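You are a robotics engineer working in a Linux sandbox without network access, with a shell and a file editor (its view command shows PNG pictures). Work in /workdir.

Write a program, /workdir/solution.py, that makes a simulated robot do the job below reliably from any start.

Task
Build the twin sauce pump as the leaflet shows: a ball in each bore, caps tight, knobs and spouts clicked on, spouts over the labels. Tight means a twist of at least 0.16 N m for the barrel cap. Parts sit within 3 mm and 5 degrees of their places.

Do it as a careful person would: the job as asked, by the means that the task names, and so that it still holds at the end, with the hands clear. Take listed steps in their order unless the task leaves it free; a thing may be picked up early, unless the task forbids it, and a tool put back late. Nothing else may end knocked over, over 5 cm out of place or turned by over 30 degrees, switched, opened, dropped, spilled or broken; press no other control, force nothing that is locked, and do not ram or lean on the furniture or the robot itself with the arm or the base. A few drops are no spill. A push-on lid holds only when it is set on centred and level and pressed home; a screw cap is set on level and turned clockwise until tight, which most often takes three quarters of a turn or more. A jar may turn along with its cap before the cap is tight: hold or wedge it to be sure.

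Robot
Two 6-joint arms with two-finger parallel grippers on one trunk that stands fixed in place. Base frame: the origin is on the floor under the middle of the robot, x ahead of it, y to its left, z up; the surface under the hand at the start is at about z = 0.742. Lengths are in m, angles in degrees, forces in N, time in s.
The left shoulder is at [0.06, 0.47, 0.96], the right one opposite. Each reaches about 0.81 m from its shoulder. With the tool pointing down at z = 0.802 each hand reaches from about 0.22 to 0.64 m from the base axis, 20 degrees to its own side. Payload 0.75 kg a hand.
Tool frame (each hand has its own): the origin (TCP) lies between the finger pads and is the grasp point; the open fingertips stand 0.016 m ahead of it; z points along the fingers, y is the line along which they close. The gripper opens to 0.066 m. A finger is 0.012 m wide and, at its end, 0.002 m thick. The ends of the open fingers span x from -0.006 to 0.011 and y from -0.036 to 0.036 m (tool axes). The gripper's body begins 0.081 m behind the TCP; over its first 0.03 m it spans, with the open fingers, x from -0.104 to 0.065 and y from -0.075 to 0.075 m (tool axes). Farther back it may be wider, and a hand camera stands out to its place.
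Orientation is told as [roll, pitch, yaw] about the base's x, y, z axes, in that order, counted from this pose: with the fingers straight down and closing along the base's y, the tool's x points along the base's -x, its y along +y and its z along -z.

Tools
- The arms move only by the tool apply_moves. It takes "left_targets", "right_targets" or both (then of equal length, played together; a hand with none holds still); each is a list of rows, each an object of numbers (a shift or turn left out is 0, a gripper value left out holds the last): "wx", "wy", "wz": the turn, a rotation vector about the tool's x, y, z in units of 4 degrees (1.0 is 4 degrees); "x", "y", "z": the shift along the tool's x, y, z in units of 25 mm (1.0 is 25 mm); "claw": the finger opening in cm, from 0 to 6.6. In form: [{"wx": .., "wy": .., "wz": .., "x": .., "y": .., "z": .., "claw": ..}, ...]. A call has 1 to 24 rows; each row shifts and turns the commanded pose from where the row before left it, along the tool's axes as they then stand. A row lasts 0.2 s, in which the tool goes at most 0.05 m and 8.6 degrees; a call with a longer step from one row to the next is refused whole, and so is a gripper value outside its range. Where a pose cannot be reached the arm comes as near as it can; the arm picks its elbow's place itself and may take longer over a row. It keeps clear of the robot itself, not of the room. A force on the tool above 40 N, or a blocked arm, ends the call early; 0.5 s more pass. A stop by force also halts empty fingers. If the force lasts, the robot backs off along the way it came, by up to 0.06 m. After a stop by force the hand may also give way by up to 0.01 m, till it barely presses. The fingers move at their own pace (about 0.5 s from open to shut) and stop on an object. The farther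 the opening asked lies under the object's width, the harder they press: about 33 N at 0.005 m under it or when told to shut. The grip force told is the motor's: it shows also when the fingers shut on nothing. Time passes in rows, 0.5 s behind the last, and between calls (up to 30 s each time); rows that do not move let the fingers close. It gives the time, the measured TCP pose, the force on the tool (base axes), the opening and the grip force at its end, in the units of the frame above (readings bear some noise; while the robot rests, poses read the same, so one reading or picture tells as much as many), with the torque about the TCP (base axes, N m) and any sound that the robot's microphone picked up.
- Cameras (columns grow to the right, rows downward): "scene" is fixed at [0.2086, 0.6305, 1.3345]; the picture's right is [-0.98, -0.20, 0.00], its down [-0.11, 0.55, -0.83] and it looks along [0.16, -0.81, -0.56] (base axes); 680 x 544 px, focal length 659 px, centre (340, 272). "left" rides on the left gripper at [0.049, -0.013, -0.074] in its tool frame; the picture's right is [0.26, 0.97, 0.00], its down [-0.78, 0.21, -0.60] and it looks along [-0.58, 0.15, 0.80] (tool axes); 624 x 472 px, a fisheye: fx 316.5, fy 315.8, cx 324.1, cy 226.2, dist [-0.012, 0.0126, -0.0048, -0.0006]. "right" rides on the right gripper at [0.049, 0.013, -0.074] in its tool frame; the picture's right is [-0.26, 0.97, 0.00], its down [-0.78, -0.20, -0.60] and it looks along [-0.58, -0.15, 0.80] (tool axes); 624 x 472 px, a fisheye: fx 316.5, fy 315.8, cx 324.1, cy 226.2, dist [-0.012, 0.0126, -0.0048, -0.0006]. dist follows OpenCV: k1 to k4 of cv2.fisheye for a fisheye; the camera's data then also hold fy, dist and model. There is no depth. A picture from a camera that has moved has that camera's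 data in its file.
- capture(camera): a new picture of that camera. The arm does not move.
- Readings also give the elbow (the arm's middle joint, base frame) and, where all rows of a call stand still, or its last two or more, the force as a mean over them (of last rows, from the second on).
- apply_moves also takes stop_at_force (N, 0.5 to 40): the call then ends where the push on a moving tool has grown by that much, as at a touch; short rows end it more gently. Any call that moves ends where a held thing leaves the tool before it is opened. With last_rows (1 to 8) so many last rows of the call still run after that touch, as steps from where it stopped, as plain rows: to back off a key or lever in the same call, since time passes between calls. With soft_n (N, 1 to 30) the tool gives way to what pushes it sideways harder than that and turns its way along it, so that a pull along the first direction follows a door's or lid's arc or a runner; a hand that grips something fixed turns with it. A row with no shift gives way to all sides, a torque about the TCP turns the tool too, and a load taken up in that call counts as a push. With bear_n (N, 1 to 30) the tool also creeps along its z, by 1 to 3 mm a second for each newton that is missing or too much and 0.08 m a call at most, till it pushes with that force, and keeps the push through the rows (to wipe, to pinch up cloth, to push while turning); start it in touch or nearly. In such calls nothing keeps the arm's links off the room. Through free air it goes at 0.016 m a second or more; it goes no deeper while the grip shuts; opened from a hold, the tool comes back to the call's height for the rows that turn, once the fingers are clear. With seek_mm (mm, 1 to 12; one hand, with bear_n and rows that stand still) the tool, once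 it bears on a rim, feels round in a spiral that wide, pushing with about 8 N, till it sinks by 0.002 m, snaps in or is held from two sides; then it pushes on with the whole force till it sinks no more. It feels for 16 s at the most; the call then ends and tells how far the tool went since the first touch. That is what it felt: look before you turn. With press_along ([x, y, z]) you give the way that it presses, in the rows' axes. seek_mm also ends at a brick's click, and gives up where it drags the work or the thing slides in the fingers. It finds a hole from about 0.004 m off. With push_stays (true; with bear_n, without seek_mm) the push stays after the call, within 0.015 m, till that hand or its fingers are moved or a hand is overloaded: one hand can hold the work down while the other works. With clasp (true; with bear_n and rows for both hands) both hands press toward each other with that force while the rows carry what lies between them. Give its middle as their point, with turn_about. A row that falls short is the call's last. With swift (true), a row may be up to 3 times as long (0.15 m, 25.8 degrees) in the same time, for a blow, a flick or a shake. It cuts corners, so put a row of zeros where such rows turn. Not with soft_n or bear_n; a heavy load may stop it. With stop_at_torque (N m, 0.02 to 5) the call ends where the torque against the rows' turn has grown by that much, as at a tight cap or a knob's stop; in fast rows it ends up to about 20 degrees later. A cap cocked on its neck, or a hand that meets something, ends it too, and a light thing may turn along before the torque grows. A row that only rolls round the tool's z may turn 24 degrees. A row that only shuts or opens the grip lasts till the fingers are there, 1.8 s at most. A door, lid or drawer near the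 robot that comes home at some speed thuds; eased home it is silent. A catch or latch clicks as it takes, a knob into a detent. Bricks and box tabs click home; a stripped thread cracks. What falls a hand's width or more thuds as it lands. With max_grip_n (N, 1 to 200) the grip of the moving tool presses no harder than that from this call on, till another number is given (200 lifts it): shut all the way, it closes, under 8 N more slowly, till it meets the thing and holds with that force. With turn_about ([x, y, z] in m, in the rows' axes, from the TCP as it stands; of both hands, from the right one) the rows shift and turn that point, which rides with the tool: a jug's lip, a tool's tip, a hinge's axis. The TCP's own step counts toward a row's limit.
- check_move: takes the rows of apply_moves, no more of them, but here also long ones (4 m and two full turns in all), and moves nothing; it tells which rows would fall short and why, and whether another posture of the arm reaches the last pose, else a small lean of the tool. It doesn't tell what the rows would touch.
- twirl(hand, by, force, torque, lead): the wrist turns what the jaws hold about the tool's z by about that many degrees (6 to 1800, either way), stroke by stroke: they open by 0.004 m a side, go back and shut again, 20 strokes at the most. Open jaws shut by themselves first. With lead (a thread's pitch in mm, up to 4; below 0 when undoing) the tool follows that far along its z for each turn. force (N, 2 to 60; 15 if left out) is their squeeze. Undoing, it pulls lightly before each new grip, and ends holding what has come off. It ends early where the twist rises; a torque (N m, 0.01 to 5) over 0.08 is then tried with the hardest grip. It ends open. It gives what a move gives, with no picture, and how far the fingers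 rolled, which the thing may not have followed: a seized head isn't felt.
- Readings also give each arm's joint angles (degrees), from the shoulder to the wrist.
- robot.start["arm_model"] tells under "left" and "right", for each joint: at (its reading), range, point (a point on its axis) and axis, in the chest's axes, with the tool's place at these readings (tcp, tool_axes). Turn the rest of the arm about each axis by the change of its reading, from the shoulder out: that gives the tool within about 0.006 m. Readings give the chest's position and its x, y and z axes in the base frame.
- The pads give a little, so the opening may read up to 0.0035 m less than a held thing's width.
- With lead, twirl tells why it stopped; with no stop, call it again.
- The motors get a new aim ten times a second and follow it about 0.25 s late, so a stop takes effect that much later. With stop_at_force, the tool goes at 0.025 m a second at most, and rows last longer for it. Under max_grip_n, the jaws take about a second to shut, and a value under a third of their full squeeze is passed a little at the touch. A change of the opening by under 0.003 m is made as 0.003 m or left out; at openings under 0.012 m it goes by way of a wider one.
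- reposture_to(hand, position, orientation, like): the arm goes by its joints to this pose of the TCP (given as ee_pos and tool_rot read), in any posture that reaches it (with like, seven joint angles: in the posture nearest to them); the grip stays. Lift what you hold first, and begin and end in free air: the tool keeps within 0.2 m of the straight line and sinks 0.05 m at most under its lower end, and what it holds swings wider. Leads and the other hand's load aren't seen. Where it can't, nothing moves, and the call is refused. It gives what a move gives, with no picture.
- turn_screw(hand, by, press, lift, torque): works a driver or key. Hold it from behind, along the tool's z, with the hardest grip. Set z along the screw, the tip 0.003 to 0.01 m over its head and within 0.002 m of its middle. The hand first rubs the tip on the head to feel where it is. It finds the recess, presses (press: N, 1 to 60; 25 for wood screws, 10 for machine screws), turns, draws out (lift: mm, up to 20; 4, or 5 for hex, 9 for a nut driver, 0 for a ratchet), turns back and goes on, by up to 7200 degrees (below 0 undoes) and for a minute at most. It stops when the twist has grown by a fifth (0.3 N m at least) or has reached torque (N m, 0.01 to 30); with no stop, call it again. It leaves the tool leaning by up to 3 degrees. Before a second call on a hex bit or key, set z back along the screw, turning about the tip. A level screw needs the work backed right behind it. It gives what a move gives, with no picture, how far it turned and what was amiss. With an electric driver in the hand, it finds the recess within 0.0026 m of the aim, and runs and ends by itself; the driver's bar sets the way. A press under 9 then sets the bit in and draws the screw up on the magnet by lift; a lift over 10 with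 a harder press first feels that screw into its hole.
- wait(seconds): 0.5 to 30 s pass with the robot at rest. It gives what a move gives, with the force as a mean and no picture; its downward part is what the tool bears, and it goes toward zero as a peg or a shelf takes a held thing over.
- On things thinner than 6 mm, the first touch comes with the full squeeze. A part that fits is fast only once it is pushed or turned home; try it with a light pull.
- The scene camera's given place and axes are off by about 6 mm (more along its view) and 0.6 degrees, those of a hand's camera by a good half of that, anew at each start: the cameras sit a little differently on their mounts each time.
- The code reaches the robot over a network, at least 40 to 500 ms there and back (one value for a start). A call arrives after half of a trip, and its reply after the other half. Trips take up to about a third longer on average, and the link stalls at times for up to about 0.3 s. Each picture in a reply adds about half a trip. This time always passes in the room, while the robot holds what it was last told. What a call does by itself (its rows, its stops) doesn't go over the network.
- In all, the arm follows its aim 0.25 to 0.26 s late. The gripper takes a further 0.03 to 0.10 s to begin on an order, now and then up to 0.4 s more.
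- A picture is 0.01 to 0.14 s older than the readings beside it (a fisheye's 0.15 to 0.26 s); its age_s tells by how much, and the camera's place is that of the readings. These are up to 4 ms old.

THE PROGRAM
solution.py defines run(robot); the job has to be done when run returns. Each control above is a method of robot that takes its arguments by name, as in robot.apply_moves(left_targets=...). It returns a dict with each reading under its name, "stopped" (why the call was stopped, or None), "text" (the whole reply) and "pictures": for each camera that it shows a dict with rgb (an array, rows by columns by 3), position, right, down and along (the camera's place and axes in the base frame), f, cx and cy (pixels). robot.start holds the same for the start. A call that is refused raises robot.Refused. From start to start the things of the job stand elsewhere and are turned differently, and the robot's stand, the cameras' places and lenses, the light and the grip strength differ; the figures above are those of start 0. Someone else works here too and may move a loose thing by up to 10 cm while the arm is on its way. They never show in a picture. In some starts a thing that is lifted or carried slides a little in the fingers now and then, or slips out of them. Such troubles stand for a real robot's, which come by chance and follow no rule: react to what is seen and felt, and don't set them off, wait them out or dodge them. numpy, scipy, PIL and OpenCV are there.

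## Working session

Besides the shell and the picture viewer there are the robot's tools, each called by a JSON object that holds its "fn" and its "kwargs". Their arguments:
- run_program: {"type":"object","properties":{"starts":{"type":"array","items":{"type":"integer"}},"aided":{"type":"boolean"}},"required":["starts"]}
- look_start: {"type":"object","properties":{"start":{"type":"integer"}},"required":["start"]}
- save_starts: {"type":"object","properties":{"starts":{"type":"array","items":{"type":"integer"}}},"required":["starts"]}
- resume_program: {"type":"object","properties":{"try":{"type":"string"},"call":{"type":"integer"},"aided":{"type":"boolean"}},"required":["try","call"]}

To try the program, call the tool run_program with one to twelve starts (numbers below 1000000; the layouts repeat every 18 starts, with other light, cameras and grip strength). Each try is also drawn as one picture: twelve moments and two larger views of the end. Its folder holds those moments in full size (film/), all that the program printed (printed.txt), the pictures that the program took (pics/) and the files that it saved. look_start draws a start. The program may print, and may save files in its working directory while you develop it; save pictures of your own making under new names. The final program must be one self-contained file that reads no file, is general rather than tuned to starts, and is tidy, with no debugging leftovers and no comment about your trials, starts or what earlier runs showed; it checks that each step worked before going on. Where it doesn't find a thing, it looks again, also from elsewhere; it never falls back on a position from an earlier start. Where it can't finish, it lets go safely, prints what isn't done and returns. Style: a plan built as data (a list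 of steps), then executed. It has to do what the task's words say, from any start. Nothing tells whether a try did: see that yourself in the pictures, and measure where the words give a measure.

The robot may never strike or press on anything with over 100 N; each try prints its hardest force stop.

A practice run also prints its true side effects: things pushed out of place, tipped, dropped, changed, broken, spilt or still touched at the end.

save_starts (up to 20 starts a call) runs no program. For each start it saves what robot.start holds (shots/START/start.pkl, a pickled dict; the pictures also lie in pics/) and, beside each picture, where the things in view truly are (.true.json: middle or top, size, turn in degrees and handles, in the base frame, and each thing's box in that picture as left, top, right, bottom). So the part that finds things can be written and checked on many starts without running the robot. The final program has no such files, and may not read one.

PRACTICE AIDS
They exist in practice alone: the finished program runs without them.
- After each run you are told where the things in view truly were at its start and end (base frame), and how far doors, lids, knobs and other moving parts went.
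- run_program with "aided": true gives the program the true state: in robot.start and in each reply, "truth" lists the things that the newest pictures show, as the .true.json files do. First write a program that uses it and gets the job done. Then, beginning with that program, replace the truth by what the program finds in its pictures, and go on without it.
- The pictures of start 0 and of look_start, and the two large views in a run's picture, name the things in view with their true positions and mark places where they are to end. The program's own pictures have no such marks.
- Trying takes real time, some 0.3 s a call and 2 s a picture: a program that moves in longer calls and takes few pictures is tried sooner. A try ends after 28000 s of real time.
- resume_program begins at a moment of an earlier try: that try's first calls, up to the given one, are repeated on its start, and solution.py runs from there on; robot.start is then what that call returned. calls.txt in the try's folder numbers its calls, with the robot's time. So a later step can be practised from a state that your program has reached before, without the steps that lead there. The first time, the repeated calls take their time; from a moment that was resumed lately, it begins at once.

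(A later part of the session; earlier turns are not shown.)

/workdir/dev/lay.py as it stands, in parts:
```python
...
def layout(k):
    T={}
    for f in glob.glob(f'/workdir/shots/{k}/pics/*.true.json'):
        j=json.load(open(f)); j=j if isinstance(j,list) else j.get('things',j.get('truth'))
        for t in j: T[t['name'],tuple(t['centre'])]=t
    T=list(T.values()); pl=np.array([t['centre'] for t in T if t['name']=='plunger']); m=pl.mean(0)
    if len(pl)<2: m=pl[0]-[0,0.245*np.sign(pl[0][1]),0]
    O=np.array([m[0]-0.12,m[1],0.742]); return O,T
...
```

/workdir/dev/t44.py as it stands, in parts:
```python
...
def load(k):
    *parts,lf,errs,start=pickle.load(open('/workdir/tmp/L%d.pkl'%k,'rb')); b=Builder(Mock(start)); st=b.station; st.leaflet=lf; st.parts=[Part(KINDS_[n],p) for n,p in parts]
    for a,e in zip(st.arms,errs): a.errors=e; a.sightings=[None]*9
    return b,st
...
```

View /workdir/runs/046_start305/film.png

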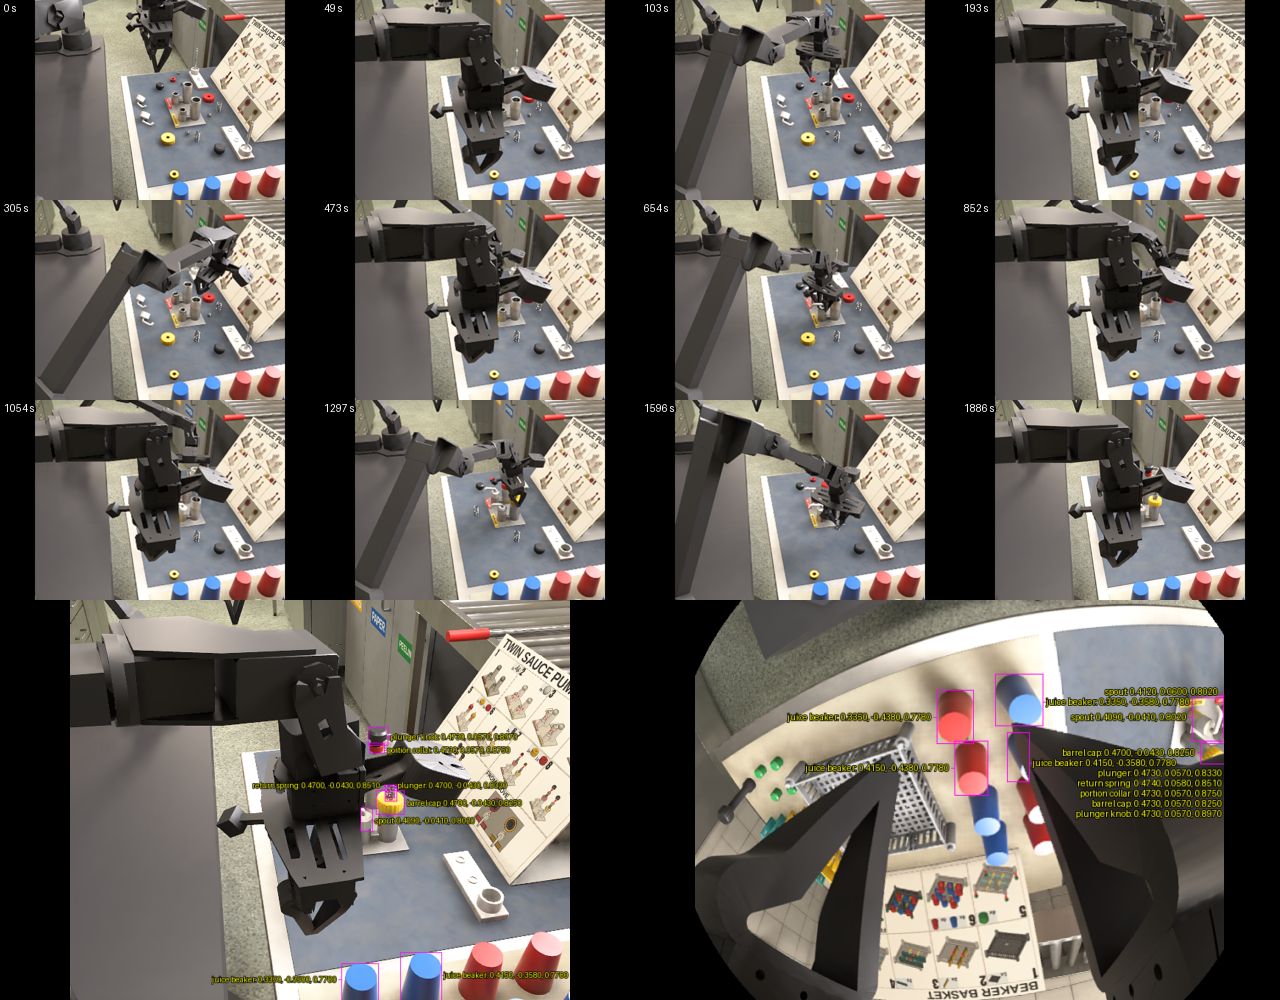

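```bash
cd /workdir/dev; cat > v11.py <<'E'
import glob,json,numpy as np,cv2,lay
rows=[];last=[]
for s in range(300,312):
    O,_=lay.layout(s%18); F=sorted(glob.glob(f'../runs/046_start{s}/pics/*.json'),key=lambda f:int(f.split('/')[-1].split('_')[0])); F=[f for f in F if 'scene' not in f and int(f.split('/')[-1].split('_')[0])>0]
    J=[json.load(open(f)) for f in F]; row=[]; k0=24
    for y in(0.05,-0.05):
        for x in(0.025,-0.0211):
            P=np.array([O[0]+x,O[1]+y,0.754]); c=[(np.hypot(*(np.array(j['position'])-P)[:2]),k) for k,j in enumerate(J) if k0<k<min(k0+16,60) and 0.175<j['position'][2]-P[2]<0.245]
            c=[e for e in c if e[0]<0.03] or c; _,k=min(c,key=lambda e:e[1]) if c[0][0]<0.03 else min(c); k0=k; j=J[k]
            d=P-j['position']; l=np.array([d@j['right'],d@j['down'],d@j['along']]); r=np.hypot(*l[:2]); px=l[:2]/r*np.arctan2(r,l[2])*j['f']+[j['cx'],j['cy']]
            im=cv2.imread(F[k][:-4]+'png'); M=np.array([[1.3,0,95-1.3*px[0]],[0,1.3,95-1.3*px[1]]]); im=cv2.warpAffine(im,M,(190,190),flags=cv2.INTER_CUBIC)
            cv2.putText(im,f'{s}/{k}',(2,12),0,0.45,(0,255,0),1); row.append(im)
    rows.append(np.hstack(row)); im=cv2.resize(cv2.imread(F[-1][:-4]+'png'),(400,302),interpolation=cv2.INTER_AREA); cv2.putText(im,str(s),(2,14),0,0.5,(0,255,0),1); last.append(im)
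cv2.imwrite('../tmp/a.png',np.hstack([np.vstack(rows[:6]),np.vstack(rows[6:])]))
cv2.imwrite('../tmp/b.png',np.vstack([np.hstack(last[i:i+4]) for i in(0,4,8)]))
E
python3 v11.py
```

```text
(no output)
```

View /workdir/tmp/a.png

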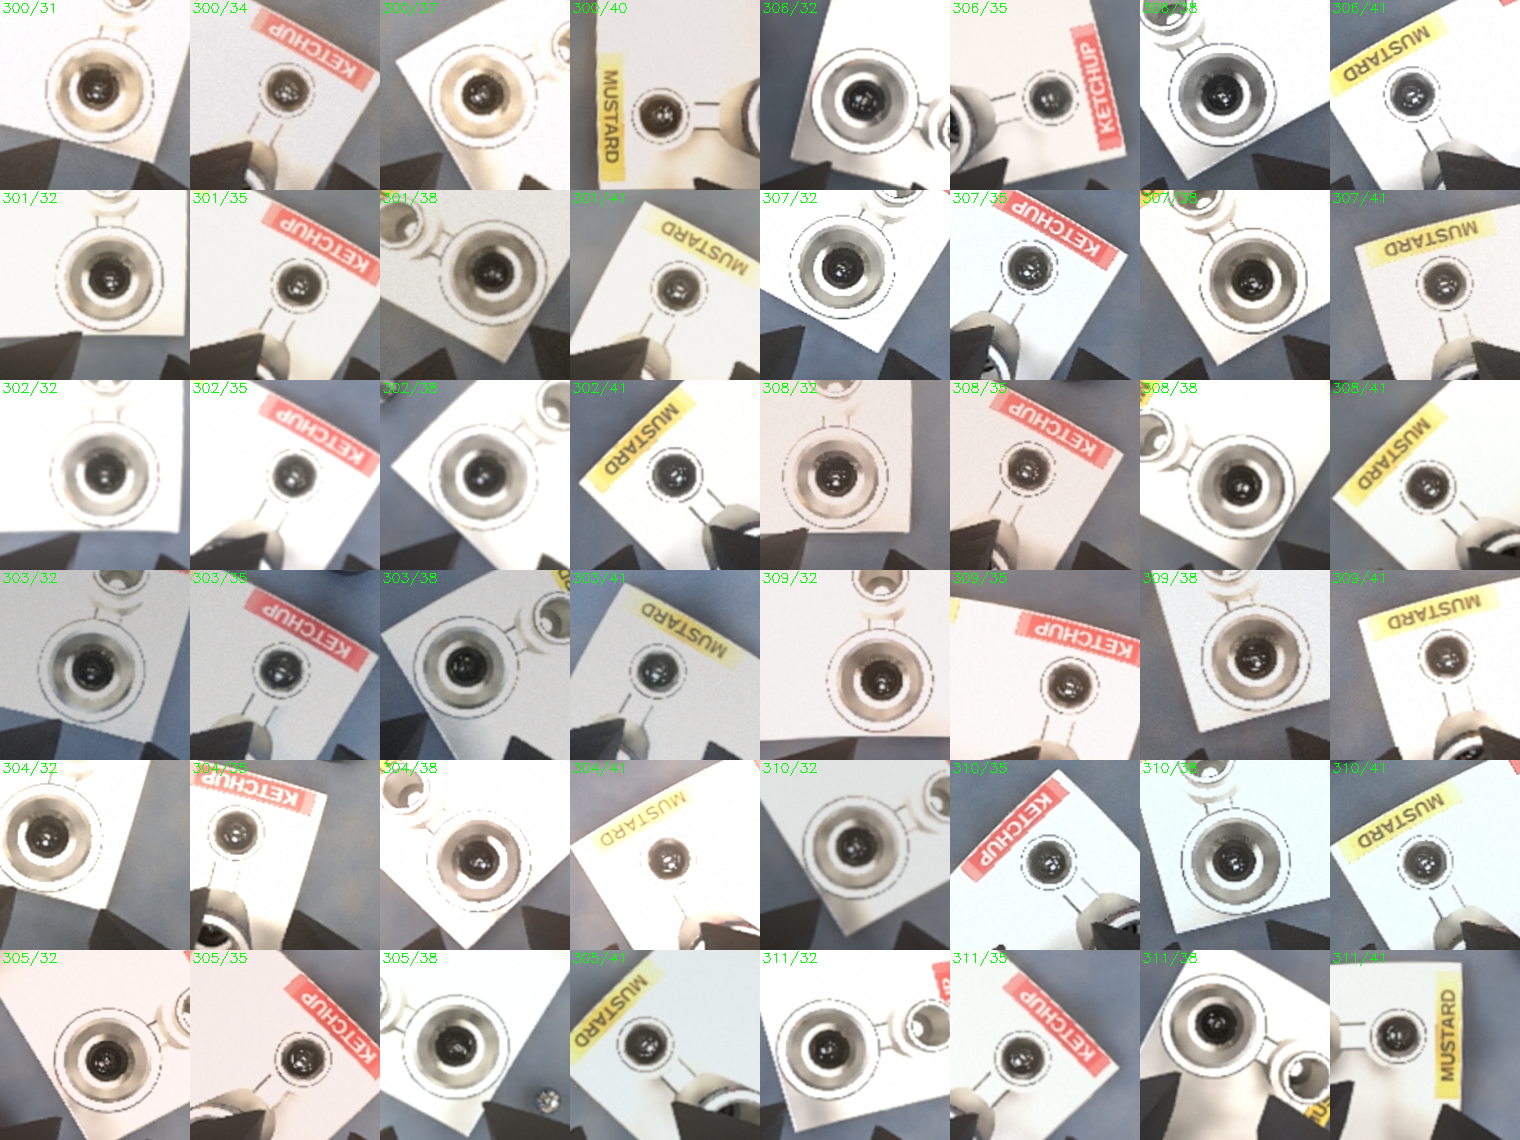

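View /workdir/tmp/b.png

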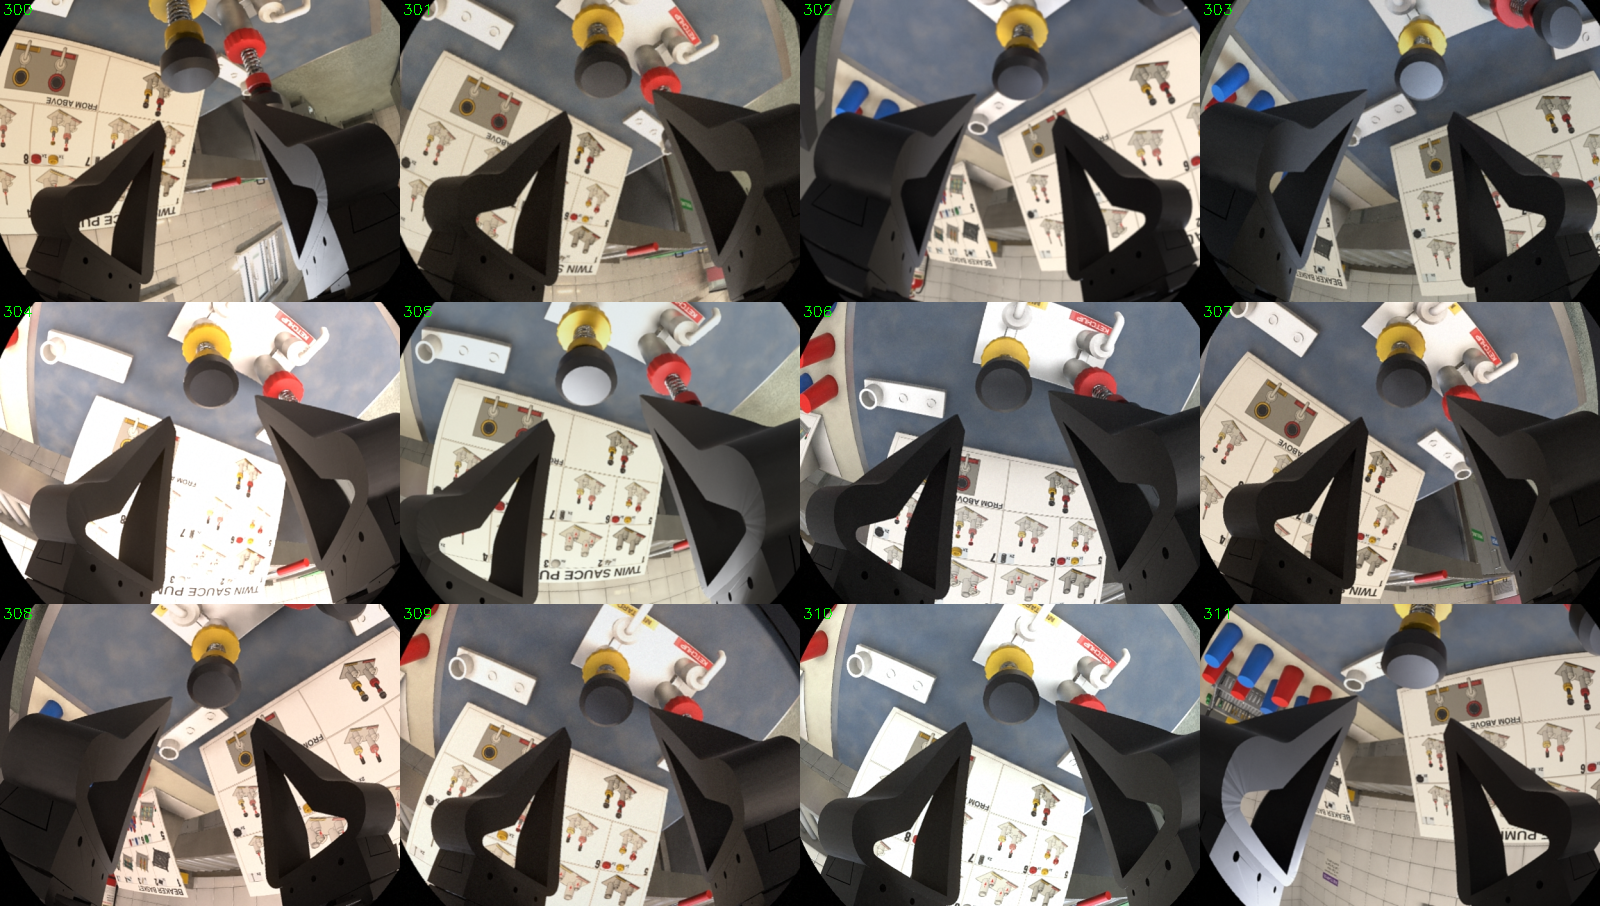

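```bash
cd /workdir/dev; cat > v12.py <<'E'
import glob,numpy as np,cv2
T={int(l.split()[0]):float(l.split()[1]) for l in open('../runs/046_start305/calls.txt')}
F=sorted(glob.glob('../runs/046_start305/pics/*.png'),key=lambda f:int(f.split('/')[-1].split('_')[0]))
ims=[]
for f in F[-36:-16]:
    im=cv2.resize(cv2.imread(f)[:340,110:530],(320,260),interpolation=cv2.INTER_AREA); cv2.putText(im,f.split('/')[-1],(2,14),0,0.5,(0,255,0),1); ims.append(im)
cv2.imwrite('../tmp/a.png',np.vstack([np.hstack(ims[i:i+5]) for i in range(0,20,5)]))
E
python3 v12.py; cd ..; cmp solution.py runs/046_start305/solution.py && echo "solution.py is the file that was run"; cat runs/046_start*/printed.txt | sort | uniq -c
```

```text
solution.py is the file that was run
     12 The pump is built.
      1 Trouble with 'put on the spring at x = 25, y = -50 mm': the spring sits askew in the fingers
```

View /workdir/tmp/a.png

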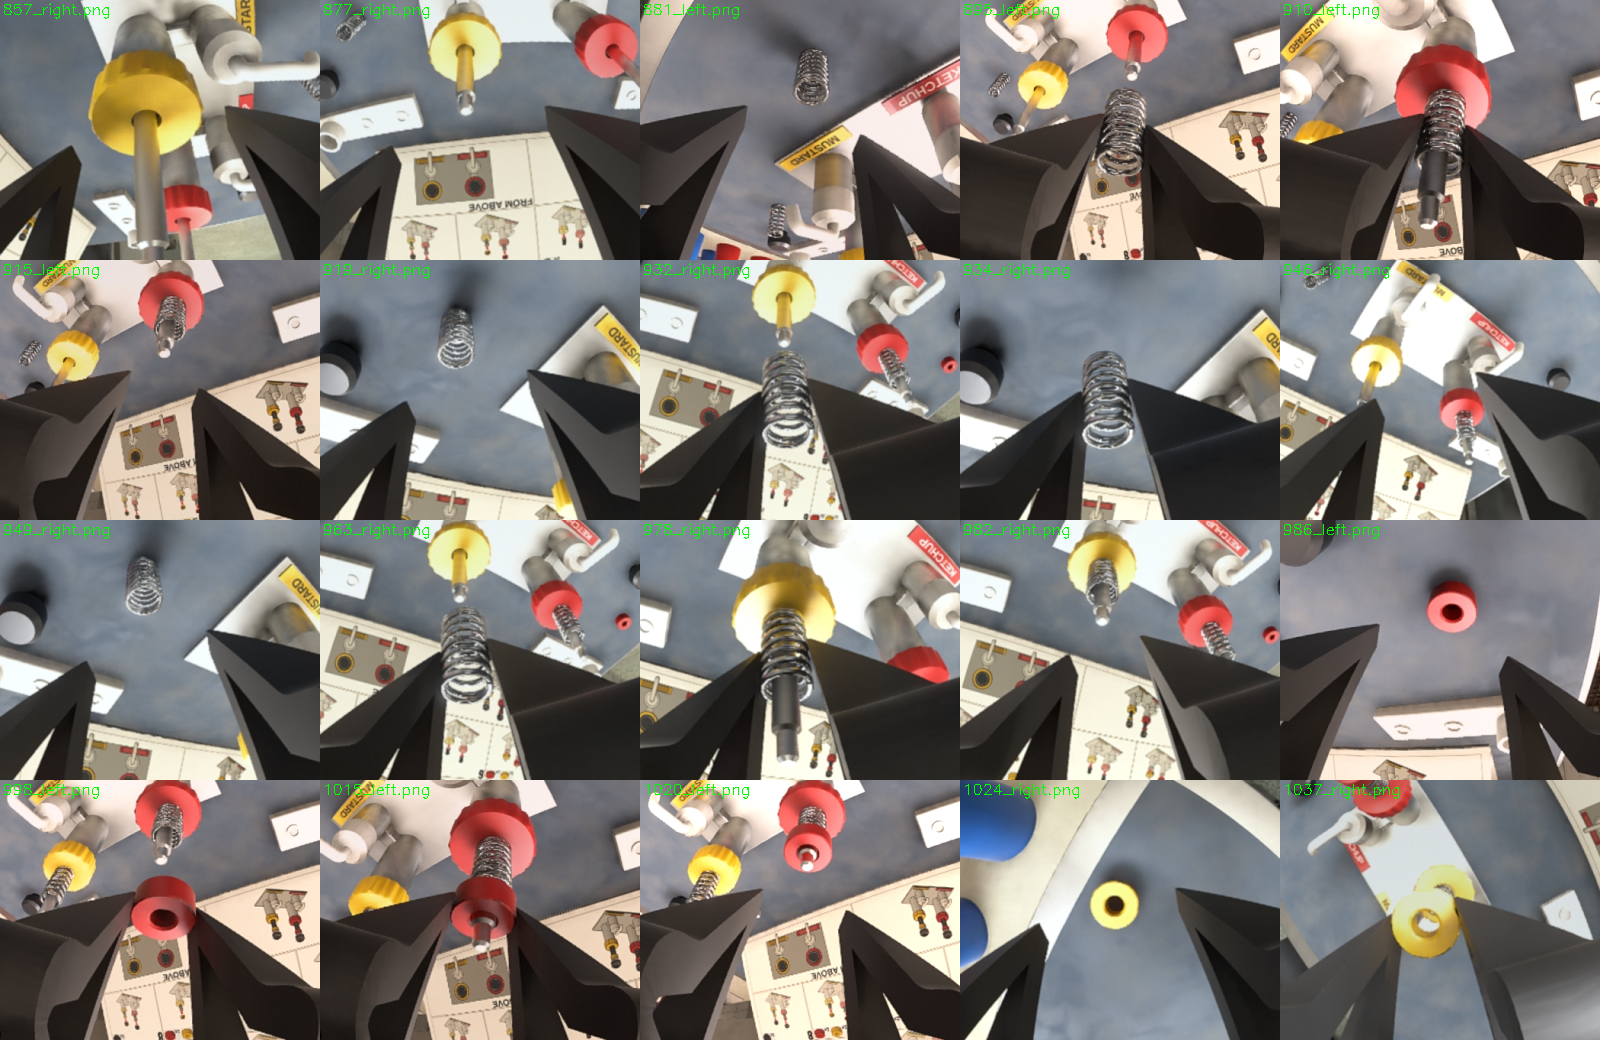

